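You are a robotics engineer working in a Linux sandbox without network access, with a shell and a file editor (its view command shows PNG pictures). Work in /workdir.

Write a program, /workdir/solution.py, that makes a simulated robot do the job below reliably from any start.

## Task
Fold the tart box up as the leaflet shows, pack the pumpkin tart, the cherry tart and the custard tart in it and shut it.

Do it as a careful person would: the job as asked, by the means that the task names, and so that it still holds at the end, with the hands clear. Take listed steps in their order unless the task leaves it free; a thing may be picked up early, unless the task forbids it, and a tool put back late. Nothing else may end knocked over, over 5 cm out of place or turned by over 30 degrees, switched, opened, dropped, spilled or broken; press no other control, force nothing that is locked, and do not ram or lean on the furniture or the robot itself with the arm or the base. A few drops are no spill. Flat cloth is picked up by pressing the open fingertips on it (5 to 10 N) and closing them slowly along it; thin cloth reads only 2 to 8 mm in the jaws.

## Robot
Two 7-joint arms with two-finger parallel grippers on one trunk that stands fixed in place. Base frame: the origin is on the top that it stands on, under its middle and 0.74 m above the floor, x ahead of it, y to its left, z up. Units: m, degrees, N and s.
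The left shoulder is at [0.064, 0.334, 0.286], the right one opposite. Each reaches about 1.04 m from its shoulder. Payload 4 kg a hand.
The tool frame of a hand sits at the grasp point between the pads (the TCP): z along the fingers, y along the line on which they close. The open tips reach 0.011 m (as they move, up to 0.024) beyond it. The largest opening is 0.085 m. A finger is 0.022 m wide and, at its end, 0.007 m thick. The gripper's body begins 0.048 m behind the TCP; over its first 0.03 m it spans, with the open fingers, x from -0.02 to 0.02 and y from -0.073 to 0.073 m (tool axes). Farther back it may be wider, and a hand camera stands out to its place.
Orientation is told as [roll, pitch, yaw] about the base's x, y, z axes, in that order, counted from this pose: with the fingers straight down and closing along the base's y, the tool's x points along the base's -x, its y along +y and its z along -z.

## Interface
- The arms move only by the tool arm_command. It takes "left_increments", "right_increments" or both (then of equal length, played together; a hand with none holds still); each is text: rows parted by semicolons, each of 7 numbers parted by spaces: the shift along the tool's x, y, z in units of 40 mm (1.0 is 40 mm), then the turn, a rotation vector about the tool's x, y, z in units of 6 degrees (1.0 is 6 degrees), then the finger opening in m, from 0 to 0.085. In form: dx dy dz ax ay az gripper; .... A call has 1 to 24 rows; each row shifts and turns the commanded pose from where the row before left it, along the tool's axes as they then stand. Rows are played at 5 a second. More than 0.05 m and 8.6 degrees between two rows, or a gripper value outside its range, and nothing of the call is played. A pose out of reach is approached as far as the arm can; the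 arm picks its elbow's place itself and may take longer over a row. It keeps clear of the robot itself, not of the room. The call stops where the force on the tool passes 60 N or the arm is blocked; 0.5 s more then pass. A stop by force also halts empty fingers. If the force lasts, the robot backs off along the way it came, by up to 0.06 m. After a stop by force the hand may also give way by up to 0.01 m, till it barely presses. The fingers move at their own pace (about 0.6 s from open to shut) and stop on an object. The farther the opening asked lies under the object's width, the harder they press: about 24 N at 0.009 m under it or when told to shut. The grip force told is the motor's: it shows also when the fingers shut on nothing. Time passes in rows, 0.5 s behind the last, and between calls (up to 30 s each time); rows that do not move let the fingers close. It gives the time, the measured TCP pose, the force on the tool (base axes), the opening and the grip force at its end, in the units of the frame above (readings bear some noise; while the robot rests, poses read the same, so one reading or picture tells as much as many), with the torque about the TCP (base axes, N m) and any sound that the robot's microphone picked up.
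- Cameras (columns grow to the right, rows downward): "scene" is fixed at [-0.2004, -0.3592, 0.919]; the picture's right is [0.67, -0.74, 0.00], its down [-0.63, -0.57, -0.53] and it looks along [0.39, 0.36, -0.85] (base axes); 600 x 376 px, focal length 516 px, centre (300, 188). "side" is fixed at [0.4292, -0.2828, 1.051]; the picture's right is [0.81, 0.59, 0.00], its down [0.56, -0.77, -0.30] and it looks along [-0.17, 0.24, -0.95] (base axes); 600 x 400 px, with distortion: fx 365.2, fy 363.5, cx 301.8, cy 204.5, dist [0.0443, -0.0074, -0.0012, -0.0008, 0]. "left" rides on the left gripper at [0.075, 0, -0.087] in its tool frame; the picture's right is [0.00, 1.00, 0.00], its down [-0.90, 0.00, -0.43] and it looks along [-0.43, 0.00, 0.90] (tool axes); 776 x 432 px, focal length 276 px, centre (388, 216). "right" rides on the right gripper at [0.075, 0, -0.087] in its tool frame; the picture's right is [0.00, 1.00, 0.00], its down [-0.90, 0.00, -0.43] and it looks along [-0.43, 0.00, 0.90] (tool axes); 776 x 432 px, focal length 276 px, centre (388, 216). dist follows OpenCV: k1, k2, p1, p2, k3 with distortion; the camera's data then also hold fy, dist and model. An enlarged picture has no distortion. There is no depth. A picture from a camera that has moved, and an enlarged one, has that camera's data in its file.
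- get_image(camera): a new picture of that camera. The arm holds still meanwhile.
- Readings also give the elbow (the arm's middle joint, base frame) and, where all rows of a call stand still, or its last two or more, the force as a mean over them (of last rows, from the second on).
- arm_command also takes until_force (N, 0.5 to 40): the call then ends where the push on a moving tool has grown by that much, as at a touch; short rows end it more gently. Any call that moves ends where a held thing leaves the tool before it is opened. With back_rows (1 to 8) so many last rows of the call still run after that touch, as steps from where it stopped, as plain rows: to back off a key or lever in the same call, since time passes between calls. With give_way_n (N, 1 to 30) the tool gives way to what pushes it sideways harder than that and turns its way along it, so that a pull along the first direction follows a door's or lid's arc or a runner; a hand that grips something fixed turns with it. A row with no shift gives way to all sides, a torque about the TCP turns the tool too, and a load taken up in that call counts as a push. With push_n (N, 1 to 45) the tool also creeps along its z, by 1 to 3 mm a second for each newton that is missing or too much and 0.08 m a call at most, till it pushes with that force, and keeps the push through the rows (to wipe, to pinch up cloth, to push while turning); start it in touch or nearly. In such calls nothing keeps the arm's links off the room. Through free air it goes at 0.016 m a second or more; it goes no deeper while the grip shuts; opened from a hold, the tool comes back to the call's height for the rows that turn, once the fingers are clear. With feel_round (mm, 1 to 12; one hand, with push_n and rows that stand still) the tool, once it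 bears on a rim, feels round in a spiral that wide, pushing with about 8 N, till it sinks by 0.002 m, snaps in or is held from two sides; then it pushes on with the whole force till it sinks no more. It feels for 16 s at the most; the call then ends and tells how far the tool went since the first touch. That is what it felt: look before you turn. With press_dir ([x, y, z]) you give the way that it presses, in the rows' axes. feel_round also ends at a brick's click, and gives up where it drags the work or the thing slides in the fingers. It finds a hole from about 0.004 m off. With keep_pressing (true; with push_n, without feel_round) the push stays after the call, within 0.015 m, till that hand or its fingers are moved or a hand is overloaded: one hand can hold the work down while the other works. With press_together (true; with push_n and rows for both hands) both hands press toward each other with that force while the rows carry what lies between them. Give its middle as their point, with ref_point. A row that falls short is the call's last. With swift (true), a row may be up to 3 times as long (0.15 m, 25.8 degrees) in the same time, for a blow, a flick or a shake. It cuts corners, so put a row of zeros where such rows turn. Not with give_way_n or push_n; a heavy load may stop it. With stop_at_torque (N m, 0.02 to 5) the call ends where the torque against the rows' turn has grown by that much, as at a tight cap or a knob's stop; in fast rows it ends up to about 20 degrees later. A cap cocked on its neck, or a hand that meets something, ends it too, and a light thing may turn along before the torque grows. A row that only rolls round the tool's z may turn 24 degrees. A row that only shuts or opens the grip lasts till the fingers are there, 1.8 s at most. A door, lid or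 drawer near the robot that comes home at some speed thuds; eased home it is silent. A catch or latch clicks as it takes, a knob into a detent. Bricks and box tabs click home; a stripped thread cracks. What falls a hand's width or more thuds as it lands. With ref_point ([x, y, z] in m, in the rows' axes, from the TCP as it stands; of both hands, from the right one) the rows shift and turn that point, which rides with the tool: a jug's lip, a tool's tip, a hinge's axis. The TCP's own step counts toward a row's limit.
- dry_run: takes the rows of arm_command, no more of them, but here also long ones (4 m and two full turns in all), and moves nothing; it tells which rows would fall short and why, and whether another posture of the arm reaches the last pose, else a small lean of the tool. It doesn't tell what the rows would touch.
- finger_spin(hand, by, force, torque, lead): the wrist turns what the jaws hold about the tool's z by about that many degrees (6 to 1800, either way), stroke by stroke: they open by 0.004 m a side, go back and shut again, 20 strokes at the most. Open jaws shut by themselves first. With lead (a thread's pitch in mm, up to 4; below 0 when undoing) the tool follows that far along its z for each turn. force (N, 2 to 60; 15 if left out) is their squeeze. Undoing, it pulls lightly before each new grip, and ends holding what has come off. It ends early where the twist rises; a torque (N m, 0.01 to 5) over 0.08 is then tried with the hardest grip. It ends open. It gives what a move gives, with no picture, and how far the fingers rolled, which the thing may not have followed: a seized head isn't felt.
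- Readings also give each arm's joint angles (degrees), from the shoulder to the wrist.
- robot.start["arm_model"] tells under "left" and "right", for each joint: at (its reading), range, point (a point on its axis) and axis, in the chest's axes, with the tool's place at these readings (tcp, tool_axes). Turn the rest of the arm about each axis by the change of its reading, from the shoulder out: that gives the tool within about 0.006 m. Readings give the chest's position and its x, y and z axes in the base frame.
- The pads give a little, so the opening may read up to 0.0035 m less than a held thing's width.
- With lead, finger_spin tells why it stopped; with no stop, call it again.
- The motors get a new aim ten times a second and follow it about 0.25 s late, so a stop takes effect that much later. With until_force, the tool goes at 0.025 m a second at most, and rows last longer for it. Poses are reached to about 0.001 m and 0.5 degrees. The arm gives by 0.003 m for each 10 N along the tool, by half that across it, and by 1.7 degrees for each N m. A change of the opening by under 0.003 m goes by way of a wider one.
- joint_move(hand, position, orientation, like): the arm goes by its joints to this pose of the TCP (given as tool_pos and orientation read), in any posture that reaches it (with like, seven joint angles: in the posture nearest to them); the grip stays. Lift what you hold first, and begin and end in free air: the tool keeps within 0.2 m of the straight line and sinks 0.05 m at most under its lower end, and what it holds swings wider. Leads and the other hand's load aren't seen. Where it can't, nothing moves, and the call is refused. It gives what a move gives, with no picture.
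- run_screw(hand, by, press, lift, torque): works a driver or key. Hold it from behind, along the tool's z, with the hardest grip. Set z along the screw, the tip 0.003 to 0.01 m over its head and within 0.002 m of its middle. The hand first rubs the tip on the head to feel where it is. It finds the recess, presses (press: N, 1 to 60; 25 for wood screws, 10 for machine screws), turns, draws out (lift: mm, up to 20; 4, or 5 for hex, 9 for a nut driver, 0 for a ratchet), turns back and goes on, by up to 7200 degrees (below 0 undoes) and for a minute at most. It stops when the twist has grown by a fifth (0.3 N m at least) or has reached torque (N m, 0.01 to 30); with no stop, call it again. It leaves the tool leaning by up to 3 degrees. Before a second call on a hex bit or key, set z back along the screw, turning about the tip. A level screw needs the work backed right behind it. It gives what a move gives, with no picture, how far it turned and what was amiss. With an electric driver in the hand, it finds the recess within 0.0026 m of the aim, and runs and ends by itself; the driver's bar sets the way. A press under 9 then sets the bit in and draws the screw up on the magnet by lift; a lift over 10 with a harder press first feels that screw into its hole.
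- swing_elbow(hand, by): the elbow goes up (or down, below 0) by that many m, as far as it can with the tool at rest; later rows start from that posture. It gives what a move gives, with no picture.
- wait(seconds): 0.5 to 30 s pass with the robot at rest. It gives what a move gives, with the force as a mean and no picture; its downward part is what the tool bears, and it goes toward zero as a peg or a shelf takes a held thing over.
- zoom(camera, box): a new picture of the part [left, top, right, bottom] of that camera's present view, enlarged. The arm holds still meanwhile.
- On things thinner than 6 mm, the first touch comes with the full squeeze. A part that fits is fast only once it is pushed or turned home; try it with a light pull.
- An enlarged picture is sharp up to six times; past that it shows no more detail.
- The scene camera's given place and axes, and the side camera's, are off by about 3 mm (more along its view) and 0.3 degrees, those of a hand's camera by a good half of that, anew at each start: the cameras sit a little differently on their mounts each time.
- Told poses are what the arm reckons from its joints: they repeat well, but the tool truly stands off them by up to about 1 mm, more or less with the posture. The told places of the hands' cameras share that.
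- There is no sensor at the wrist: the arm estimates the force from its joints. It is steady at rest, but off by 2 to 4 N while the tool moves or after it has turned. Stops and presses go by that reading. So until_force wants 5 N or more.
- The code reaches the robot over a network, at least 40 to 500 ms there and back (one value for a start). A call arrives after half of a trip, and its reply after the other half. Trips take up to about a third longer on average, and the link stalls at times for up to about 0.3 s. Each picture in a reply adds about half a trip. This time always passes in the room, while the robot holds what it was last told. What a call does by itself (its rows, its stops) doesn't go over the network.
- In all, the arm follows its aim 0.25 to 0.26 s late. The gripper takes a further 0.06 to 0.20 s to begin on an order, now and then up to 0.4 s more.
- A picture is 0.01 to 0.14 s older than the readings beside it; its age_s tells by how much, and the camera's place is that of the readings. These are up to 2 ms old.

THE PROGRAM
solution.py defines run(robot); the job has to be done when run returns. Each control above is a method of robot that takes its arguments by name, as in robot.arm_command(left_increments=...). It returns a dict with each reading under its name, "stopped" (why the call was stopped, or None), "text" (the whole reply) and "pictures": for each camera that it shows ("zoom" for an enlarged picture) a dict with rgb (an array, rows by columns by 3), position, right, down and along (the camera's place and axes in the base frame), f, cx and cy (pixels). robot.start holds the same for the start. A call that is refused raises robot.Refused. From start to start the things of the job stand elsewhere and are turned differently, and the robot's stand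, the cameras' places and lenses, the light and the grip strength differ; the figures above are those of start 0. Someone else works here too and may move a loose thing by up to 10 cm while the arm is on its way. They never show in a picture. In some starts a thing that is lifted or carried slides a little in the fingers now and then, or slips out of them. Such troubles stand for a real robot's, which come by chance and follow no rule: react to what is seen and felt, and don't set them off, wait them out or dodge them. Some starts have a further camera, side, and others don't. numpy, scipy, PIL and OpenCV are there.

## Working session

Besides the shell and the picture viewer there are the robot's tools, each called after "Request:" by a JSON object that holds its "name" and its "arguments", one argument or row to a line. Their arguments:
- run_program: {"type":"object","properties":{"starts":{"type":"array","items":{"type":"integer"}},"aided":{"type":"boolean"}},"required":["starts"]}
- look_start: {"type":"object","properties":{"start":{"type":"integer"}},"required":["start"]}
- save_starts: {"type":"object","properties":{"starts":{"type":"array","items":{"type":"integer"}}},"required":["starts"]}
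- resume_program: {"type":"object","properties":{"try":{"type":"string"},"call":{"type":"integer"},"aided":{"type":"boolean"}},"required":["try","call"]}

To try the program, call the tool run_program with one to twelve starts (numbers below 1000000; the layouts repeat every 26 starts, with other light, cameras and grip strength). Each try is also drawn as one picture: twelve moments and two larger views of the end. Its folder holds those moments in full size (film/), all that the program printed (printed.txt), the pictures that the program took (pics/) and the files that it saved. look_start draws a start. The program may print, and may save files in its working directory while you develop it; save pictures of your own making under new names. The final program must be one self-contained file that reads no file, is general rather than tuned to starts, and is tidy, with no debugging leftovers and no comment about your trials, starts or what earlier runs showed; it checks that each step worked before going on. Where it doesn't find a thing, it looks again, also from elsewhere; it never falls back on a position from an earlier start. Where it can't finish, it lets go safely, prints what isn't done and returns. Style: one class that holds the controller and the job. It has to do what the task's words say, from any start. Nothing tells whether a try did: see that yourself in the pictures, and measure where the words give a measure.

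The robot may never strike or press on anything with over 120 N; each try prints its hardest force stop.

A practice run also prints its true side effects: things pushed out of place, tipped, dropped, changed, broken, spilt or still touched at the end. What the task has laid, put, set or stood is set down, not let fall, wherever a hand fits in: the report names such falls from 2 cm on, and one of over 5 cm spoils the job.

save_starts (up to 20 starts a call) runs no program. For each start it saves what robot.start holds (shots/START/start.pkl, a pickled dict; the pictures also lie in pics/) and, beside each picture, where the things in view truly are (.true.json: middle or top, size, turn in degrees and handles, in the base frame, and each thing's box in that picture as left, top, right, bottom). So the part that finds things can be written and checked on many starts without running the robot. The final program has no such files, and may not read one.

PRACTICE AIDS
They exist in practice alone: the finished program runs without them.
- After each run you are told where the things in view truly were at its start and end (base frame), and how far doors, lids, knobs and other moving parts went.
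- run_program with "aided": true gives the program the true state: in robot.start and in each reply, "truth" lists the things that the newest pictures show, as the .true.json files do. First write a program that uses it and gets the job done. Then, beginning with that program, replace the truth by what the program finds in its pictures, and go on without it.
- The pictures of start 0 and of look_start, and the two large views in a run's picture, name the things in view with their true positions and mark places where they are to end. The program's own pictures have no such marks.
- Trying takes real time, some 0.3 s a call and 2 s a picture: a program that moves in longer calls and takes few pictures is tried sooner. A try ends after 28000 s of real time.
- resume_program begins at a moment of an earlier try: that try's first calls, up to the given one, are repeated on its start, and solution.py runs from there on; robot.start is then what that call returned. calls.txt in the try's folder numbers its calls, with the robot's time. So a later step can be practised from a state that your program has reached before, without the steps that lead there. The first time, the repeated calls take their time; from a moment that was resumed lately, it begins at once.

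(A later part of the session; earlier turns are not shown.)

```bash
cd /workdir; cat src/f_job.py src/z_run.py
```

```text
    # ================================================================ moving the box

    def shift_box(self, hand, hold, route):
        """Drags the flat blank, or carries the box by a wall, along a route of poses; tells whether it got there."""
        route = np.column_stack([route[:, :2], np.unwrap(route[:, 2], period=360)])
        route[1:-1] = (route[:-2] + 2 * route[1:-1] + route[2:]) / 4
        places = [in_base(hold, pose) for pose in route]
        self.travel_alone(hand, [raised(places[0], 65)] + places)
        self.glance()
        for _ in range(3):
            if not hold.grip:
                route[:, 2] = self.pose[2]
            gaps = [self.distance(self.pose, pose) for pose in route]
            if gaps[-1] < 7 or min(gaps) > 25:
                break
            ahead = [in_base(hold, pose) for pose in route[min(np.argmin(gaps) + 1, len(route) - 1):]]
            self.travel_alone(hand, [in_base(raised(hold, 55), self.pose)] + ahead)
            if hold.grip:
                self.play(hand, [hold], 15)
                if self.set_grip(hand, 0) > 13:
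                    raise Trouble('the fingers did not shut on the wall')
                self.carry(hand, [place._replace(grip=0) for place in ahead], 18)
                self.set_grip(hand, hold.grip)
            else:
                self.hold_down(hand, hold, 16)
                lag = 6 * unit((route[-1] - self.pose) * (1, 1, 0))
                self.move({hand: ahead + [ahead[-1]._replace(point=ahead[-1].point + lag)]}, 13, push_n=16)
            self.pose = route[-1]
            self.look()
        return self.distance(self.pose, route[-1]) < 16

    def carry(self, hand, places, step):
        """Moves a hand that holds something, and gives up if that leaves the fingers."""
        self.loaded = True
        self.move({hand: places}, step)
        self.loaded = False

    def make_room(self, steps):
        """Brings the box to where the first of the steps can be done: gives the hand, the way and its help."""
        step = steps[0]
        if self.tries(step) > 1:
            self.plan.clear()
        for _ in range(5):
            if step.name not in self.plan or self.distance(self.pose, self.plan[step.name][0]) > 25:
                cost, self.plan = self.plan_moves(steps)
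                if cost >= 1e6:
                    break
            if all(self.shift_box(*move) for move in self.plan.pop(step.name)[1]):
                (slack,), ((hand, way, keys),) = self.best_ways(step, self.folds, self.pose[None])
                if slack > LEAST_SLACK:
                    self.plan[step.name] = self.pose, []
                    self.tried.append((step.name, hand, way))
                    return HANDS[hand], step.ways[way], (step.ways[way].helps or [None])[keys]
        raise Trouble('the box did not come to a place with room')

    # ================================================================ the steps

    def fold_steps(self, s):
        """The steps that fold the box up to its open lid, beginning with the side wall on side `s`."""
        return [self.side_step(s), self.side_step(-s),
                self.ear_step(s, 1), self.ear_step(-s, 1), self.ear_step(-s, -1), self.ear_step(s, -1),
                self.front_step(), self.wing_step(s), self.wing_step(-s), self.flap_step(),
                self.back_step(), self.lid_step()]

    @staticmethod
    def holders(spots, away, facings=(0, 60, -60), leans=(0, 0.3)):
        """The key places, hover and touch, of each way to hold the card down; `away` is the bearing from the work."""
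        slopes = [lean * heading(away + angle)[:2] for lean in leans for angle in ((0, 55, -55) if lean else (0,))]
        places = [tips_at(*spot, CARD, away + facing, slope) for slope in slopes for spot in spots for facing in facings]
        return [[raised(place, 70), place] for place in places]

    @staticmethod
    def pusher(x, y, outward, spin=0):
        """Places of a fingertip whose flat face pushes toward a crease, by its distance from it and its height."""
        return lambda u, z: tips_at(*((x, y) + (u + 11) * heading(outward)[:2]), z, outward + spin)

    def raise_edge(self, hand, at, name, width):
        """Lifts a flat panel by pressing on its edge, and brings the fingertip under it."""
        if self.folds[name] < 10:
            self.play(hand, [at(width + 6, 30), at(width + 6, 6)], 20)
            table = self.feel_table(hand)
            inward, edge = at(0, 0).point - at(1, 0).point, fingertips(at(width, table))
            # The card gives way a little, till the holding hand bears the push.
            for presses in ((2, 8, 12), *[(EDGE_PRESS + 1,)] * 3):
                before = self.pose
                self.play(hand, [at(width - press, table) for press in presses])
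                slipped = (in_box(fingertips(self.measured(hand)), self.pose) - edge) @ inward
                if slipped > 8:
                    break
                self.pose = self.pose + slipped * inward @ yawed(-self.pose[2])
                if in_box(self.pose * (1, 1, 0), before) @ inward < 2.5:
                    break
            arc = [at(width * np.cos(a) - EDGE_PRESS * np.cos(1.5 * a), table + width * np.sin(a))
                   for a in np.radians([0, 7, 14, 21, 28, 35, 42])]
            self.play(hand, [*arc, at(0.8 * width, 0.6 * width)])
        self.play(hand, [at(width + 7, 0.5 * width), at(width + 7, 1.5), at(width, 1.5)], 20)

    def feel_table(self, hand):
        height = self.feel_down(hand, 12, 6)
        if height is not None and height > 2.2:
            raise Trouble('the fingertip did not land on the table')
        return 0.3 if height is None else height + 0.1

    def side_step(self, s):
        def fold(hand, at):
            self.raise_edge(hand, at, name, 41.2)
            self.play(hand, [at(*p) for p in ((38, 2), (30, 8), (20, 16), (8, 22), (-5, 23), (-15, 21), (-23, 19))], 7)
            self.pause(15)
            self.play(hand, [at(-15, 25), at(20, 25), at(35, 35)], 15)

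        name, outward, ways = ('side', s), 90 - 90 * s, []
        for spin, y in itertools.product((0, 180), (0, -50, 50)):
            at, helps = self.pusher(84 * s, y, outward, spin), self.holders([(-56 * s, y)], outward + 180)
            ways.append(Way([at(47, 70), at(47, 0), at(-23, 19)], helps, at))
        return Step(f'the {SIDE_NAMES[s]} side wall', {name: 82.0}, {name: 74}, ways, 45, fold)

    def ear_step(self, s, end):
        def at(facing, angle, gap=0.0, z=14.0):
            normal, along = heading(angle) * (s, end, 0), heading(angle + 90) * (s, end, 0)
            half = 11 * abs(normal @ heading(facing)) + 12 * abs(normal @ heading(facing + 90))
            hinge = np.array([s * (84 + 17 / np.tan(np.radians(max(self.folds['side', s], 76)))), end * 73.3, z])
            return tips_at(*(hinge + 30 * along + (half + CARD / 2 + gap) * normal), facing)

        def nudge(facing):
            # Folding its ears leaves the wall leaning out, and the ears' tips in the front wall's way.
            half = 11 * abs(heading(facing)[0]) + 10 * abs(heading(facing)[1])
            return [at(facing, 75, 4, 30)] + [tips_at(s * (x + half), y, 30, facing)
                                              for x, y in ((102, -96), (102, -60), (83.5, -60), (83.5, -60), (100, -60))]

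        def fold(hand, facing):
            again = self.folds[name] > 60
            peak = (158 if end < 0 else 166) + 4 * again
            self.play(hand, [at(facing, -10, 10, 70), at(facing, -10, 10),
                             *[at(facing, angle) for angle in np.linspace(0, peak, 10)]], 20)
            self.pause(3 + 3 * again)
            self.play(hand, [at(facing, angle) for angle in (140, 115, 90, 75)] + (nudge(facing) if end < 0 else []))

        name, outward = ('front ear' if end < 0 else 'back ear', s), bearing(np.array([s, end]))
        helps = self.holders([(-48 * s, -42 * end)], outward + 180)
        ways = [Way([at(facing, -10, 10, 70), at(facing, -10, 10), at(facing, 75), at(facing, 165)], helps, facing)
                for facing in outward + np.array([45, -45, 0, 90, -90])]
        return Step(f'the {SIDE_NAMES[s]} {name[0]}', {name: 90.0}, {name: 82 if end < 0 else 86}, ways, 20, fold)

    def front_step(self):
        def on_inner(front, rim):
            a, b = np.radians([front, front + rim + 6])
            return 76.5 + 41.3 * np.cos(a) + 32 * np.cos(b), 0.5 + 41.3 * np.sin(a) + 32 * np.sin(b)

        def astride(x, facing, grip, z):
            return tips_at(x, grip / 2 - 78, z, facing, grip=grip)

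        def fold(hand, detail):
            x, facing = detail
            at = self.pusher(x, 0, -90)
            self.play(hand, [at(171, 30), at(171, 6)], 20)
            if self.folds['rim'] + self.folds['inner'] < 15:
                table = self.feel_table(hand)
                self.play(hand, [at(164, table), at(157, table), at(157, table + 5), at(156, table + 12), at(154, 20),
                                 at(151, 28), at(147, 36), at(139, 38), at(131, 38)], 9)
                self.play(hand, [at(150, 44), at(171, 40), at(171, 6)], 30)
            self.play(hand, [at(*p) for p in ((160, 7), (152, 15), (144, 23), (134, 30), (122, 34))], 12)
            # The inner wall is kept high till the front wall stands, lest it drag the ears along.
            self.play(hand, [at(*on_inner(*p)) for p in ((12, 74), (22, 72), (32, 70), (42, 68), (52, 66), (62, 64),
                                                         (74, 64), (77, 74), (78, 84), (79, 92))])
            # The fingers turn on the inner wall and open astride it. The inner one follows its edge down and slips off it.
            self.play(hand, [tips_at(x, y, z, facing, grip=grip) for y, z, grip in (
                (-50, 47, 0), (-61, 47, 20), (-71, 47, 40), (-71, 47, 40), (-70, 39, 40))])
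            self.play(hand, [astride(x, facing, *p) for p in ((40, 35), (43, 32), (43, 28))], 7)
            self.play(hand, [astride(x, facing, *p) for p in ((40, 22), (37, 16))], 7)
            self.play(hand, [astride(x, facing, *p) for p in ((37, 9), (33, 5))], 7)
            self.play(hand, [tips_at(x, y, 5, facing, grip=grip) for y, grip in ((-66, 27), (-69, 20))]
                      + [tips_at(x, y, 5, facing, grip=15)._replace(grip=0) for y in (-72, -74, -74, -72)])
            squeezed = self.measured(hand).grip < 12
            self.set_grip(hand, 30)
            self.play(hand, [tips_at(x, -72, 58, facing, grip=30), *[tips_at(x, -73, 54, facing)] * 4])
            if squeezed:
                self.feel_down(hand, 19, 25)

        ways = []
        for s in (1, -1):
            at, helps = self.pusher(-10 * s, 0, -90), self.holders([(25 * s, 50)], 90, leans=(0.2, 0.35))
            ways += [Way([at(171, 70), at(171, 0), at(49, 46), astride(-10 * s, facing, 40, 36),
                          astride(-10 * s, facing, 12, 10)], helps, (-10 * s, facing)) for facing in (0, 180)]
        return Step('the front wall', {'front': 89.0, 'rim': 82.0, 'inner': 97.0}, {'front': 83, 'inner': 80}, ways,
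                    45, fold)

    def wing_step(self, s):
        def fold(hand, at):
            self.raise_edge(hand, at, name, 32.7)
            self.play(hand, [at(*p) for p in ((26, 2), (22, 5.5), (18, 9.5), (14, 13), (4, 17), (-5, 18))], 12)
            self.play(hand, [at(-8, 20), at(25, 22), at(30, 35)])

        name, outward, ways = ('wing', s), 90 - 90 * s, []
        for spin, y in itertools.product((0, 180), (200, 175, 228)):
            at, helps = self.pusher(79.6 * s, y, outward, spin), self.holders([(-53 * s, y)], outward + 180)
            ways.append(Way([at(39, 70), at(39, 0), at(-8, 18)], helps, at))
        return Step(f'the {SIDE_NAMES[s]} wing', {name: 50.0}, {name: 36}, ways, 45, fold)

    def flap_step(self):
        def fold(hand, at):
            self.raise_edge(hand, at, 'flap', 32.7)
            self.play(hand, [at(*p) for p in ((26, 2), (22, 5.5), (18, 9.5), (14, 13), (4, 17), (-6, 18), (-13, 17),
                                              (-19, 14), (-27, 12), (-31, 8), (-31, 6))], 12)
            self.pause(8)
            self.play(hand, [at(-21, 20), at(25, 22)])

        ways = []
        for x in (0, -45, 45):
            at, helps = self.pusher(x, 260.3, 90), self.holders([(x, 140)], -90, leans=(0.2, 0.35))
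            ways.append(Way([at(39, 70), at(39, 0), at(-31, 9)], helps, at))
        return Step('the flap', {'flap': 103.0}, {'flap': 96}, ways, 45, fold)

    def back_step(self):
        def pinch(facing, back, lid, grip=0.0, off=0.0):
            tilt = np.radians(back + lid + 8)
            y, z = lid_point(back, lid, 142.9) + (9 + off) * np.array([-np.sin(tilt), np.cos(tilt)])
            return tips_at(0, y, z, facing, (0, -np.tan(tilt)))._replace(grip=grip)

        def under(angle, drop):
            return at(76.5 + 181 * np.cos(np.radians(angle)), 1.5 + 181 * np.sin(np.radians(angle)) - drop)

        def fold(hand, facing):
            # Pulling the lid up by its flap, kept straight, breaks the back wall's crease and not the lid's.
            back, lid = self.folds['back'], self.folds['lid']
            if back < 15:
                self.play(hand, [pinch(facing, back, lid, 30, 50), pinch(facing, back, lid, 30)], 20)
                self.set_grip(hand, 0)
                self.play(hand, [pinch(facing, *p) for p in [(back + 2, lid + 2), (max(back, 8), 4), (15, 4), (22, 4),
                                                             (29, 4), *[(35, 4)] * 6, (24, 3), (14, 0)]])
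                self.set_grip(hand, 30)
                self.play(hand, [pinch(facing, 14, 0, 30, 45)])
            self.play(hand, [at(272, 100), at(272, 40)])
            self.play(hand, [at(272, 8), at(260, 8), *[under(angle, 24) for angle in (10, 13, 17, 22, 30, 40)]], 20)
            self.play(hand, [*[under(angle, 26) for angle in (50, 60, 70, 80)], at(*top)], 30)
            self.pause(3)
            self.play(hand, [under(70, 26), under(50, 26), at(240, 120), at(240, 170)])

        at, top = self.pusher(0, 0, 90), lid_point(76, 22, 144.4) - np.array([0, 28])
        helps = self.holders([(0, -18), (0, -35)], -90, (0, 90, -90), (0.3, 0.45))
        ways = [Way([pinch(facing, 0, 0, 30, 60), pinch(facing, 0, 0, 30), pinch(facing, 35, 4), at(272, 100),
                     at(272, 8), at(*top)], helps, facing) for facing in (0, 180)]
        return Step('the back wall', {'back': 38.0, 'lid': 8.0}, {'back': 22}, ways, 30, fold)

    def lid_step(self):
        def behind(back, lid, gap=0.0):
            y, z = lid_point(back, lid, 120)
            return at(y + gap, z)

        def fold(hand, stop):
            back, lid = self.folds['back'], self.folds['lid']
            self.play(OTHER[hand], [raised(stop, 60), stop, stop._replace(point=stop.point + (0, 10, 0))], 20)
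            self.play(hand, [behind(back, lid, 45), *[behind(*p) for p in (
                (back, lid), (58, 18), (68, 22), (78, 28), (88, 35), (90, 43), (90, 50))]], 30)
            self.pause(12)
            self.play(hand, [*[behind(*p) for p in ((85, 38), (70, 28), (52, 18))], at(175, 150), at(185, 215)])
            self.play(OTHER[hand], [stop._replace(point=stop.point - (0, 5, 0))])

        at, stop = self.pusher(0, 0, 90), tips_at(0, -100, 15, -90, (0, -0.3))
        way = Way([at(250, 170), behind(38, 8, 45), behind(78, 28), behind(90, 50)], [[raised(stop, 60), stop]], stop)
        return Step('the lid', {'back': 47.0, 'lid': 25.0}, {'back': 39, 'lid': 17}, [way], 0, fold)

    def grasps(self, hand, tart, lean):
        """The base-frame places in which a hand can take a tart, each with its slack."""
        places = [tips_at(*tart[:2], tart[2] - TART_TOP + 8, facing, lean * heading(facing)[:2], 72)
                  for facing in range(0, 360, 20)]
        low = stacked(places)
        return places, np.min([self.joint_slack(hand, low)[0], self.hand_slack(hand, raised(low, 50)),
                               self.alone_slack(hand, low)], 0)

    def tart_step(self, name, x, y, facing):
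        def pack(hand, detail):
            self.take_tart(hand, name, *detail)
            self.set_tart(hand, name, detail[1])

        ways = []
        for lean in (0, 0.2, -0.2, 0.4, -0.4):
            hands = {hand: min(self.grasps(hand, self.tarts[name], lean)[1].max(), AMPLE_SLACK - 25 * abs(lean))
                     for hand in HANDS}
            slots = [tips_at(x, y, CARD + 3, way, lean * heading(way)[:2], 53) for way in (facing, facing + 180)]
            ways += [Way([raised(slot, 48), raised(slot, 3)], (), (lean, slot), hands) for slot in slots]
        return Step(f'the {name} tart', {}, {}, ways, 0, pack, name)

    def take_tart(self, hand, name, lean, slot):
        for _ in range(4):
            places, slack = self.grasps(hand, self.tarts[name], lean)
            slack = np.minimum(slack, self.off_card(stacked(places), card_above(self.folds, 12)) + 6)
            if slack.max() < 2 * LEAST_SLACK:
                raise Trouble('the tart cannot be taken this way')
            spins = [abs(wrap(bearing(place.axes[:, 0]) - bearing(slot.axes[:, 0]) - self.pose[2])) for place in places]
            grasp = places[np.argmax(np.minimum(slack, 20) - np.array(spins) / 30 + 3 * np.minimum(slack, 0))]
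            self.travel_alone(hand, [raised(grasp, 70), grasp, in_base(slot, self.pose)])
            shift = self.look_for_tart([self.snap(hand)], name)
            if np.linalg.norm(shift) < 12:
                break
            self.chart_room()
        else:
            raise Trouble('the tart was not where it had been seen')
        grasp = grasp._replace(point=grasp.point + shift)
        self.move({hand: [raised(grasp, 40), raised(grasp, 14)]}, 15)
        height = self.feel_down(hand, 36, 7)
        if height is None or height > self.tarts[name][2] - 5:
            raise Trouble('the fingers did not come down beside the tart')
        self.move({hand: [raised(self.aim[hand], 3 + tip_length(53) - tip_length(72))]})
        if not 50 < self.set_grip(hand, TART_GRIP) < 57:
            raise Trouble('the fingers did not shut on the tart')

    def look_for_tart(self, views, name):
        """Finds a tart again, from farther off if need be; gives its shift."""
        before = self.tarts[name]
        found = self.find_tarts(views, [name], before, 140)
        if not found:
            found = self.find_tarts(self.survey(), [name]) or self.find_tarts([self.view_of(before)], [name])
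            if not found:
                raise Trouble(f'the {name} tart was not found')
            self.tarts.update(found)
            return np.full(3, np.inf)
        self.tarts.update(found)
        return self.tarts[name] - before

    def set_tart(self, hand, name, slot):
        slot = slot._replace(grip=TART_GRIP)
        start = raised(self.aim[hand], 52 - fingertips(self.aim[hand])[2])
        path = self.leg(hand, start, in_base(raised(slot, 46), self.pose), self.aim[OTHER[hand]])[1]
        if path is None:
            raise Trouble('the tart has no clear path')
        self.carry(hand, path, 30)
        self.play(hand, [raised(slot, 14)], 15)
        self.feel_down(hand, 14, 6)
        self.set_grip(hand, 62)
        self.tarts[name] = placed(fingertips(slot) * (1, 1, 0) + UP * (CARD + TART_TOP), self.pose)

    def tuck_step(self):
        def at(s, facing, x, back, lid, inward=27.0, roll=0.2, up=0.0):
            y, z = lid_point(back, lid, 130, inward)
            return tips_at(s * (x + 11), y - 12 * roll, z - 12 + up, facing, (0.06 * s, roll))

        def tuck(hand, facings):
            def both(rows, step):
                self.move({side: [in_base(at(s, facings[s], *row), self.pose) for row in rows]
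                           for side, s in ((hand, 1), (OTHER[hand], -1))}, step)

            back, lid = self.folds['back'], self.folds['lid']
            both([(118, back, lid, 23, 0.2, 50), (118, back, lid, 23), (104, back, lid, 23),
                  *[(x, back, lid, inward) for x, inward in ((98, 24), (92, 25), (86, 26), (81, 27), (76, 27))]], 40)
            both([(76, b, l, 27, roll) for b, l, roll in (
                (back + 3, lid + 10, 0.05), (back + 12, lid + 17, -0.1), (back + 24, lid + 21, -0.2), (86, 50, -0.2),
                (90, 57, -0.2), (90, 64, -0.2), (90, 66, -0.1), (90, 70, 0))], 20)
            both([(84, 90, 70, 27, 0), (104, 90, 70, 27, 0), (104, 90, 70, 27, 0, 70)], 40)
            # The box slides forward as its back wall comes upright.
            self.pose = self.pose - 12 * heading(self.pose[2] + 90)

        tucked = {'back': 90.0, 'lid': 66.0, ('wing', 1): 88.0, ('wing', -1): 88.0}
        rows = [(118, 47, 25, 23, 0.2, 50), (118, 47, 25, 23), (76, 47, 25), (76, 71, 46, 27, -0.2),
                (76, 90, 64, 27, -0.2), (104, 90, 70, 27, 0)]
        ways = [Way([at(1, one, *row) for row in rows], [[at(-1, two, *row) for row in rows]], {1: one, -1: two})
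                for one, two in ((0, 180), (0, 0), (180, 180))]
        return Step('the wings', tucked, {'lid': 55, ('wing', 1): 76, ('wing', -1): 76}, ways, 0, tuck)

    def shut_step(self):
        def shut(hand, place):
            self.play(hand, [raised(place, 61)])
            self.feel_down(hand, 61, 15)
            self.pause(5)
            self.lift_hands(hand, height=130)
            self.pause(3)

        places = [tips_at(0, -35, 39, facing) for facing in range(0, 360, 45)]
        ways = [Way([raised(place, 95), place], (), place) for place in places]
        return Step('the lid shut', {'lid': 91.0}, {'lid': 87}, ways, 0, shut)

    # ================================================================ the job

    def attempt(self, steps):
        """One attempt at the first of the steps; tells whether it worked."""
        step = steps[0]
        hand, way, keys = self.make_room(steps)
        if keys:
            self.travel({hand: in_base(way.keys[0], self.pose), OTHER[hand]: in_base(keys[0], self.pose)})
            self.glance()
        if step.force:
            self.hold_down(OTHER[hand], keys[-1], step.force)
            self.glance()
        elif not keys and not step.tart:
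            self.travel_alone(hand, [in_base(key, self.pose) for key in way.keys])
            self.glance()
        step.method(hand, way.detail)
        self.folds.update(step.folds)
        return self.achieved(step)

    def achieved(self, step):
        """Looks whether things are as a step should leave them."""
        views = self.look(step.folds)
        if not step.tart:
            return all(self.folds[name] >= angle for name, angle in step.least.items())
        if self.boxed(step.tart):
            self.look_for_tart(views, step.tart)
        place = in_box(self.tarts[step.tart], self.pose)[:2]
        # A tart that lies askew in the box is set right if it can be taken again, and else left there.
        astray = min(np.linalg.norm(place - slot[:2]) for slot in TART_SLOTS) > 12
        if not self.boxed(step.tart) or astray and self.tries(step) < 3:
            return False
        self.packed.append(place)
        del self.tarts[step.tart]
        return True

    def tries(self, step):
        return sum(name == step.name for name, *_ in self.tried)

    def let_go(self):
        """Sets down a tart that is still held, opens the fingers and lifts both hands clear."""
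        self.loaded = False
        for hand in HANDS:
            opening = self.measured(hand).grip
            for _ in range(2 if self.aim[hand].grip == TART_GRIP and opening > TART_GRIP + 2 else 0):
                with contextlib.suppress(Trouble, self.robot.Refused):
                    self.unwind(hand)
                    self.feel_down(hand, fingertips(self.aim[hand])[2], 6)
                    break
                with contextlib.suppress(Trouble, self.robot.Refused):
                    self.lift_hands(hand, height=200)
            with contextlib.suppress(Trouble, self.robot.Refused):
                if hand != self.holder and fingertips(self.aim[hand])[2] < 150:
                    self.set_grip(hand, min(opening + 14, 85))
            with contextlib.suppress(Trouble, self.robot.Refused):
                self.lift_hands(hand)

    def remaining(self, side, done):
        """The steps that are still to do, as things now lie."""
        slots = sorted(TART_SLOTS, key=lambda slot: -min([50] + [np.linalg.norm(at - slot[:2]) for at in self.packed]))
        tarts = [self.tart_step(name, *slot) for name, slot in zip([one for one in TARTS if one in self.tarts], slots)]
        steps = self.fold_steps(side) + tarts + [self.tuck_step(), self.shut_step()]
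        return [step for step in steps if step.name not in done]

    def run(self):
        done, setbacks, troubled = [], 0, False
        try:
            self.take_stock()
        except (Trouble, self.robot.Refused) as trouble:
            print(f'Nothing is done: {trouble}')
            return
        side = min((1, -1), key=lambda s: self.plan_moves(self.fold_steps(s)[:2])[0])
        while (steps := self.remaining(side, done)) and setbacks < 8:
            try:
                setbacks += 1
                if troubled and self.achieved(steps[0]) or self.attempt(steps):
                    done, setbacks = done + [steps[0].name], 0
                troubled = False
            except (Trouble, self.robot.Refused) as trouble:
                print(f'{steps[0].name}: {trouble}')
                troubled = True
                self.let_go()
        if steps:
            self.let_go()
            print('Not done:', ', '.join(step.name for step in steps))
def run(robot):
    TartBoxPacker(robot).run()
```

```bash
cd /workdir; cat tools/t_see.py; echo ------; cat tools/recs.py; echo ------; cat dev/devsub.py; echo -----; cat dev/g2.py; cat tools/res.sh; nproc
```

```text
# t_see.py MODE runs...: MODE 0 as run, 1 box disturbed, 2 step failed (previous look judged as this step's check)
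from recs import *
import sys
SH={n:(n if isinstance(n,str) else ''.join(w[0] for w in n[0].split())+'+-'[n[1]<0]) for n in CREASES}
mode=int(sys.argv[1]); rng=np.random.default_rng(0)
for run in sorted(sum((glob.glob('/workdir/runs/'+a+'*') for a in sys.argv[2:]),[])):
    R=recs(run); out=[]; n=0; t=time.time()
    for i,rec in enumerate(R):
        W=rec['worked']; exp=rec['folds']; before={**R[i-1]['folds'],**R[i-1]['tf']} if i and W else exp
        if mode==1 and i%4: continue
        if mode==2:
            if not W or len(W)>3: continue
            j=[k for k in range(i) if R[k]['worked']]
            if not j: continue
            rec=R[j[-1]]; before={**rec['folds'],**rec['tf']}; exp={**before,**{n:exp[n] for n in W}}
        if rec['tp'] is None: continue
        if 'inner' in W: W=('front','rim','inner')
        P,V=setup(run,rec); P.folds=before
        if mode==2: P.pose=rec['tp'].copy()
        if mode==1: a=rng.uniform(0,360); P.pose=rec['tp']+heading(a)*rng.uniform(10,100)+(0,0,rng.uniform(-20,20))
        p0=P.pose.copy(); fit,sure=P.see_box(V,exp,W); P.pose,P.folds=fit[3:]; d=P.pose-rec['tp']; d[2]=wrap(d[2]); tf=rec['tf']; n+=1; e=np.hypot(*d[:2])+2*abs(d[2])
        fe=[f'{SH[n]}:{P.folds[n]:.0f}/{tf[n]:.0f}' for n in tf if abs(P.folds[n]-tf[n])>(6 if n in W and n!='rim' else 10)]
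        if e>3 or fe or not sure: out.append(f"{rec['views'][0]['n']}:{rec['step'][4:16]}{'*'*bool(W)} {'BAD' if sure else 'uns'} e{e:.0f} {P.dbg} {' '.join(fe[:4])}")
    print(run[-7:],n,'%.0fs'%(time.time()-t),' | '.join(out),flush=True)
------
from base import *
import os
import functools
@functools.lru_cache(None)
def files(run):
    ns=[int(l.split()[0]) for l in open(run+'/calls.txt') if 'get_image' in l]
    fs=sorted((f for f in glob.glob(run+'/pics/*.png') if not os.path.basename(f).startswith('000')),key=lambda f:int(os.path.basename(f).split('_')[0]))
    return dict(zip(ns,fs))
def getview(P,run,m):
    pic=dict(m['pic'],rgb=np.array(Image.open(files(run)[m['n']]).convert('RGB'))); P.state.update(m['r']); return P.to_view(m['hand'],pic)
def setup(run,rec):
    P=new(int(run.split('start')[-1])); P.pose=rec['pose'].copy(); P.folds=dict(rec['folds']); P.mount_error=rec['err'].copy(); P.mount_information=rec['info'].copy(); P.card_tint=dict(rec['tint']); P.tarts=dict(rec['tarts'])
    return P,[getview(P,run,m) for m in rec['views']]
def recs(run): return pickle.load(open(run+'/recs.pkl','rb'))
------


import pickle, time, traceback, inspect, os
np.set_printoptions(precision=1, suppress=True, linewidth=250)
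TN = {'left side': ('side', -1), 'right side': ('side', 1), 'left front ear': ('front ear', -1), 'right front ear': ('front ear', 1),
      'left back ear': ('back ear', -1), 'right back ear': ('back ear', 1), 'front wall': 'front', 'wall top': 'rim', 'inner wall': 'inner',
      'back wall': 'back', 'lid': 'lid', 'left lid wing': ('wing', -1), 'right lid wing': ('wing', 1), 'lid flap': 'flap'}
SH = {n: (n if isinstance(n, str) else ''.join(w[0] for w in n[0].split()) + '+-'[n[1] < 0]) for n in CREASES}
def fl(f, names=None): return ' '.join(f'{SH[n]}={f[n]:.0f}' for n in (CREASES if names is None else names) if n in f and (names is not None or abs(f[n]) > 2.5))
def true_pose(T):
    b = T['tart box']; A = []; Bq = []
    for n, l in (('left side', (-84, 0)), ('right side', (84, 0)), ('front wall', (0, -76.5)), ('back wall', (0, 76.5))):
        if n in T: A.append(l); Bq.append(np.array(T[n]['pivot'][:2]) * 1000)
    A = np.array(A + [(0, 0)], float); Bq = np.array(Bq + [np.array(b['centre'][:2]) * 1000]); a = np.radians(b['yaw']); A0 = A - A.mean(0); B0 = Bq - Bq.mean(0)
    r = A0 @ np.array([[np.cos(a), np.sin(a)], [-np.sin(a), np.cos(a)]]); a += (r[:, 0] * B0[:, 1] - r[:, 1] * B0[:, 0]).sum() / ((A0 ** 2).sum() + 3400)
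    c = Bq.mean(0) - A.mean(0) @ np.array([[np.cos(a), np.sin(a)], [-np.sin(a), np.cos(a)]])
    return np.array([*c, np.degrees(a)])


class Dev(TartBoxPacker):
    def __init__(s, robot):
        s.n = 0; s.T = {}; s.recs = []; s.metas = {}; s.lf = open('log.txt', 'w'); s.tf = open('trace.txt', 'w'); s.t0 = time.time(); s.cur = ''
        super().__init__(robot)
    def log(s, *a):
        print(f'[{s.n} t{s.state["time"]:.0f}]', *a, file=s.lf, flush=True); print('##', *a, file=s.tf, flush=True)
    def call(s, name, **a):
        try: r = super().call(name, **a)
        except s.robot.Refused as e:
            s.n += 1; s.log('REFUSED', name, str(e)[:300]); raise
        s.n += 1
        s.elb = min(s.elb, s.reading('right', 'elbow')[1])
        if name != 'get_image': s.T = {}
        for t in r.get('truth') or []:
            if name == 'get_image': s.T[t['name'].replace('tart box ', '')] = t
        who = [f.function for f in inspect.stack(0)[1:7] if f.function not in ('move', 'play', 'call', 'attempt', 'run')][:2]
        out = []
        for h in HANDS:
            if f'{h}_increments' in a or a.get('hand') == h or name == 'wait':
                m = s.measured(h); p = fingertips(m); F = s.reading(h, 'force')
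                if s.pose is not None: p = in_box(p, s.pose); F = F @ yawed(s.pose[2])
                el = s.reading(h, 'elbow') * 1000 - s.arm_line(h, m)[1]
                out.append(f'{h[0]} {p} F{F} g{m.grip:.1f} el{np.linalg.norm(el):.0f} q{s.reading(h, "joint angles")[2]:.0f}')
        note = ' | '.join(l for l in r['text'].split('\n') if re.search('stopped|reach|heard|short|fell|slid', l))[:260]
        if name not in ('get_image', 'zoom'): print(s.n, f't{r["time"]:.0f}', '<'.join(who), *out, note, file=s.tf, flush=True)
        if re.search('heard', note): s.log('heard', note[note.index('heard'):][:60])
        return r
    def snap(s, hand):
        pic = s.call('get_image', camera=hand)['pictures'][hand]; v = s.to_view(hand, pic)
        s.metas[id(v.colour)] = dict(n=s.n, hand=hand, pic={k: x for k, x in pic.items() if k != 'rgb'},
                                     r={k: x for k, x in s.state.items() if k.startswith(('left_', 'right_', 'time'))}, T=dict(s.T))
        return v
    def dump(s):
        pickle.dump(s.recs, open('recs.pkl', 'wb'))
        pickle.dump({k: getattr(s, k) for k in KEEP}, open(f'state.pkl', 'wb'))
    def truth(s):
        pose = true_pose(s.T) if 'tart box' in s.T else None
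        return pose, {TN[n]: float(t['now']) for n, t in s.T.items() if n in TN}
    def see_box(s, views, worked, trust=3):
        rec = dict(step=s.cur, views=[s.metas[id(v.colour)] for v in views], pose=s.pose.copy(), folds=dict(s.folds), worked=worked, trust=trust,
                   err=s.mount_error.copy(), info=s.mount_information.copy(), tint=dict(s.card_tint), tarts=dict(s.tarts))
        tp, tf = s.truth(); rec.update(tp=tp, tf=tf, T=dict(s.T)); s.recs.append(rec)
        fit, sure = super().see_box(views, worked, trust); pose, folds = fit.pose, fit.folds
        if tp is not None:
            d = pose - tp; d[2] = wrap(d[2]); tp[2] = pose[2] - d[2]; mv = tp - rec['pose']
            s.log(f'  look mv{mv} err{d}', fl({n: folds[n] - tf[n] for n in tf if abs(folds[n] - tf[n]) > 3}), s.dbg, '' if sure else 'UNSURE', '| true ' + fl(tf, worked) if worked else '',
                  f'tilt {s.T["tart box"]["tilt"]}' if s.T['tart box'].get('tilt') else '')
            if USE_TRUTH: return fit._replace(pose=tp, folds={**folds, **tf}, agreement=1), True
        else: s.log(f'  look mv{pose - rec["pose"]}', s.dbg, '' if sure else 'UNSURE', '| seen ' + fl(folds, worked) if worked else '')
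        return fit, sure
    def unwind(s, hand):
        q = s.reading(hand, 'joint angles'); n = s.n; super().unwind(hand)
        if s.n > n: s.log('UNWIND', hand, q[:3].round(), s.reading(hand, 'joint angles')[:3].round())
    def take_stock(s):
        super().take_stock(); s.log('stock', s.pose, 'board', s.board, {k: v[:2] for k, v in s.tarts.items()})
        pickle.dump({k: getattr(s, k) for k in KEEP}, open('map.pkl', 'wb'))
    def plan_moves(s, steps):
        t = time.time(); total, plan = super().plan_moves(steps)
        s.log(f'plan {len(steps)} cost {total:.1f} moves {sum(len(m) for _, m in plan.values())} {time.time() - t:.0f}s'); return total, plan
    def shift_box(s, hand, hold, route):
        s.log('shift', hand, fingertips(hold)[:2], 'to', route[-1]); return super().shift_box(hand, hold, route)
    def make_room(s, steps):
        hand, way, keys = r = super().make_room(steps)
        s.log('  way', hand, [w is way for w in steps[0].ways].index(True), [k is keys for k in way.helps].index(True) if keys else '',
              'slack %.0f' % s.best_ways(steps[0], s.folds, s.pose[None])[0][0]); return r
    def attempt(s, steps):
        s.cur = steps[0].name; s.log('STEP', s.cur); s.dump()
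        try: ok = super().attempt(steps)
        except Trouble as e:
            s.log('TROUBLE', e, '<'.join(f'{f.name}' for f in traceback.extract_tb(e.__traceback__)[:1:-1][:4])); s.bad += 1
            if s.bad > MAX_BAD: raise SystemExit
            raise
        if not ok:
            s.log('FAILED', fl(s.folds)); s.bad += 1
            if s.bad > MAX_BAD: raise SystemExit
        return ok
    bad = 0; elb = 0; dbg = ''


KEEP = ('pose', 'board', 'tarts', 'free', 'table', 'room', 'folds', 'mount_error', 'mount_information', 'card_tint')


def run(robot):
    P = Dev(robot)
    try: P.run()
    except SystemExit: P.log('gave up')
    except Exception: P.log('CRASH', traceback.format_exc()[-900:])
    P.log('END', fl(P.folds), 'real %.0f' % (time.time() - P.t0), 'elbow', P.elb); P.dump()
-----
def which(robot):
    for run, call, *rest in POINTS:
        line = [l for l in open(f'/workdir/runs/{run}/calls.txt') if l.split()[0] == str(call)][0]
        if abs(float(line.split()[1]) - robot.start['time']) < 0.16: return (run, call, *rest)
POINTS = [('055_start28', 184, 'right', 0), ('055_start29', 204, 'right', 0), ('055_start34', 196, 'left', 1), ('055_start43', 198, 'left', 1),
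          ('055_start48', 219, 'right', 1), ('055_start31', 157, 'right', 0)]
def run(robot):
    RUN, CALL, hand, w = which(robot)
    P = boot(robot, RUN, CALL); P.holder = OTHER[hand]
    N = ['front', 'rim', 'inner', ('side', 1), ('front ear', 1), ('front ear', -1)]
    play = P.play
    def played(hand, places, *a, **k):
        r = play(hand, places, *a, **k); tell(P, hand, '', N); return r
    P.play = played
    P.check = lambda least: tell(P, hand, 'end', N) or True
    step = P.front_step()
    try: P.log(step.method(hand, step.ways[w].detail))
    except Trouble as e: P.log('TROUBLE', e)
#!/bin/bash
# res.sh USE_TRUTH extra.py
cd /workdir; cat dev/res.py $2 > /tmp/extra.py; tools/build.sh dev $1 3 /tmp/extra.py
2
```

```bash
cd /workdir; cat dev/res.py; grep -n "front wall" runs/064_start55/trace.txt | head; awk '$1>=196 && $1<=222' runs/064_start55/trace.txt | cut -c1-200; echo; for r in 53 58 60 74 77; do echo $r; grep -A22 "STEP the front wall" runs/064_start$r/trace.txt | grep -E "^[0-9]+ .* fold" | tail -7 | cut -c1-120; done
```

```text
def boot(robot, run, n, hold=None):
    """Dev at call n of an earlier run."""
    root = '/workdir/runs/' + run
    start = pickle.load(open(f'/workdir/shots/{int(run.split("start")[-1]) % 26}/start.pkl', 'rb'))
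    if 'arm_model' not in robot.start: robot.start['arm_model'] = start['arm_model']
    P = Dev(robot); P.n = n
    P.__dict__.update(pickle.load(open(root + '/map.pkl', 'rb')))
    rec = [r for r in pickle.load(open(root + '/recs.pkl', 'rb')) if r['views'][-1]['n'] <= n][-1]
    P.pose = rec['tp'] if rec['tp'] is not None else rec['pose']; P.folds = {**rec['folds'], **rec['tf']}; P.tarts = rec['tarts']
    P.chart_rests()
    for h in HANDS:
        if P.aim[h].grip < 2: P.aim[h] = P.aim[h]._replace(grip=0.0)
    return P


def tell(P, hand, tag='', names=None):
    T = {t['name'].replace('tart box ', ''): t for t in P.state.get('truth') or []}
    m = P.measured(hand)
    P.log(tag, in_box(fingertips(m), P.pose), 'F', P.reading(hand, 'force') @ yawed(P.pose[2]), 'g%.1f' % m.grip,
          fl({TN[n]: float(t['now']) for n, t in T.items() if n in TN}, names), (true_pose(T) - P.pose) @ yawed(P.pose[2]) if 'tart box' in T else '')
177:## STEP the front wall
196 t430 feel_down<hold_down l [-25.2  49.5   4.2] F[-0.2  1.1  3.1] g0.0 el34 q13 stopped in row 1 (left hand): the force on the tool changed by as much as was asked; the commanded pose now lies on t
197 t431 hold_down l [-25.2  49.1   2.5] F[ 3.7 13.9 41.7] g0.0 el30 q11 
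200 t434 fold r [  10.  -181.1    5.8] F[-1.8 -2.2  0.1] g0.0 el42 q15 
201 t436 feel_down<feel_table r [   9.7 -181.3   -0.6] F[0.2 1.1 2. ] g0.0 el41 q14 stopped in row 1 (right hand): the force on the tool changed by as much as was asked; the commanded pose now lies on
202 t439 fold r [  10.4 -146.5   42.1] F[-3.4 -7.  11. ] g0.0 el51 q19 
203 t440 fold r [  10.6 -181.8    5.6] F[ 0.7 -0.4  2.1] g0.0 el45 q16 
204 t443 fold r [  11.  -134.5   34.2] F[ 2.4 -2.2  3.3] g0.0 el51 q19 
205 t446 fold r [ 10.9 -60.7  46.1] F[-1.1  3.2  7.2] g0.0 el54 q20 
206 t450 fold r [ 11.6 -67.   41.5] F[-0.   2.2  5.3] g40.3 el20 q-5 
207 t451 fold r [ 11.3 -56.5  32. ] F[-0.1 -1.6  7.7] g44.8 el20 q-4 
208 t453 fold r [ 11.9 -59.7  22.2] F[-0.3  0.3  4.2] g39.9 el19 q-4 stopped in row 2 (right hand): the held thing left the tool; the commanded pose is now the measured one
209 t454 fold r [ 11.8 -59.6  17.9] F[2.2 0.8 3.6] g37.1 el20 q-4 
210 t456 fold r [ 10.1 -63.2   6.5] F[ 0.6 -0.6  4.8] g42.0 el20 q-4 stopped in row 3 (right hand): the held thing left the tool; the commanded pose is now the measured one
211 t457 fold r [ 10.3 -63.3   7.7] F[-1.5 -4.   5.4] g42.3 el19 q-4 
212 t460 fold r [ 10.1 -71.7   6.9] F[-2.2  0.7  0.5] g42.3 el20 q-4 
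213 t466 set_grip<fold r [ 10.4 -71.    7.3] F[-0.3 -1.8  3.2] g42.0 el20 q-4 
214 t468 fold r [ 10.9 -74.1  55. ] F[-1.3 -2.1  1.1] g2.8 el19 q-5 
215 t470 lift_hands<look l [-27.3  47.3 140.3] F[ 0.8  0.5 -0.6] g0.0 el31 q26 r [ 10.3 -72.6 195.6] F[2.1 1.4 0.6] g2.8 el18 q-6 
218 t478 travel<travel_alone l [ 29.6  -0.7 294.2] F[-0.5 -1.8 -4.6] g0.0 el5 q11 r [ -77.8 -293.2  232.2] F[-0.   0.7  0.5] g2.8 el4 q14 
219 t479 travel<travel_alone l [ 39.1 -11.  319.6] F[-1.2 -1.7 -3.4] g0.0 el2 q9 r [ -92.8 -329.5  238.9] F[0.9 1.2 0.9] g2.8 el10 q16 
221 t487 travel<travel_alone l [ 21.4   2.2 319.6] F[-0.1 -2.7 -4.9] g0.0 el4 q2 r [ -92.4 -329.1  238.8] F[0.5 0.2 1. ] g2.8 el10 q16 
222 t490 travel<travel_alone l [  4.7  15.2 319.4] F[ 0.2 -1.7 -2.6] g0.0 el6 q-2 r [ -92.4 -329.1  238.8] F[0.7 0.1 0.9] g2.8 el10 q16 

53
196 t377 fold l [ -10.  -134.6   34.7] F[ 0.8 -2.2  1.7] g0.0 el65 q25 
197 t380 fold l [ -9.9 -60.4  47.7] F[1.1 1.2 9.6] g0.0 el70 q27 
198 t384 fold l [-10.1 -67.7  43.2] F[2.  0.4 8.6] g40.5 el2 q2 
199 t386 fold l [-10.3 -56.6  33.4] F[ 2.  -2.2 12.8] g45.2 el1 q2 
200 t387 fold l [-10.7 -60.8  20.3] F[-1.7 -4.6 11.6] g36.9 el1 q2 
201 t388 fold l [-10.  -59.2  17.8] F[ 0.  -1.4 -0.8] g38.0 el1 q2 stopped in row 2 (left hand): the held thing left the
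202 t390 fold l [-10.8 -60.5   8.1] F[0.8 2.2 3.1] g37.2 el1 q2 
58
175 t324 fold r [  9.9 -61.   46.2] F[-3.6 -0.4  7.4] g0.0 el42 q16 
176 t328 fold r [ 10.8 -67.6  42.6] F[-1.3  2.3  4.5] g40.4 el32 q-8 
177 t330 fold r [ 11.  -56.5  34.1] F[-0.5 -2.7 10. ] g44.8 el31 q-8 
178 t330 fold r [ 11.  -59.8  25.8] F[-1.  -3.2  1.3] g38.0 el30 q-8 stopped in row 2 (right hand): the held thing left 
179 t332 fold r [ 11.4 -59.7  20.9] F[ 0.5 -5.8 11.5] g39.2 el30 q-7 
180 t333 fold r [ 11.9 -65.2   8.8] F[ -0.5 -11.   13.6] g26.0 el28 q-7 
181 t335 fold r [ 11.5 -73.7   6.5] F[ 0.8 -5.1  6.1] g9.2 el29 q-7 
60
197 t386 fold l [ -10.4 -181.6    5.2] F[-1.4 -2.3  0. ] g0.0 el20 q8 
198 t389 fold l [ -10.3 -133.8   33.8] F[-2.1 -5.5  2. ] g0.0 el27 q11 
199 t391 fold l [-10.4 -60.2  46.9] F[-0.4 -0.9  8.6] g0.0 el25 q10 
200 t395 fold l [-11.2 -66.4  42.8] F[-1.2  0.7  8.6] g40.3 el45 q-13 
201 t397 fold l [-11.3 -56.1  34.9] F[ 0.9 -6.3 15. ] g46.1 el49 q-13 
202 t398 fold l [-11.7 -59.4  24. ] F[-0.3 -1.5  4.1] g41.9 el47 q-13 stopped in row 2 (left hand): the held thing left 
203 t399 fold l [-11.3 -59.2  17. ] F[-1.2 -0.2  5.9] g36.7 el47 q-13 
74
77
171 t359 fold r [-10.1 -61.6  46.3] F[-2.  -0.8  7.1] g0.0 el35 q14 
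172 t362 fold r [-10.  -67.4  42.4] F[-0.5  1.1  5. ] g40.4 el37 q-10 
173 t364 fold r [ -9.8 -57.   32.2] F[ 0.2 -3.8  8.6] g44.8 el36 q-10 
174 t366 fold r [ -9.4 -59.9  20.5] F[-0.4 -1.4  0.4] g37.2 el33 q-9 stopped in row 2 (right hand): the held thing left 
175 t367 fold r [ -9.2 -59.9  17.4] F[-1.1 -1.7  3. ] g37.2 el34 q-9 
176 t368 fold r [ -9.  -61.8   5.4] F[2.2 0.2 0.2] g34.4 el34 q-8 
177 t370 fold r [ -9.8 -74.    4.2] F[ 0.3 -5.   1.5] g9.2 el34 q-8 
```

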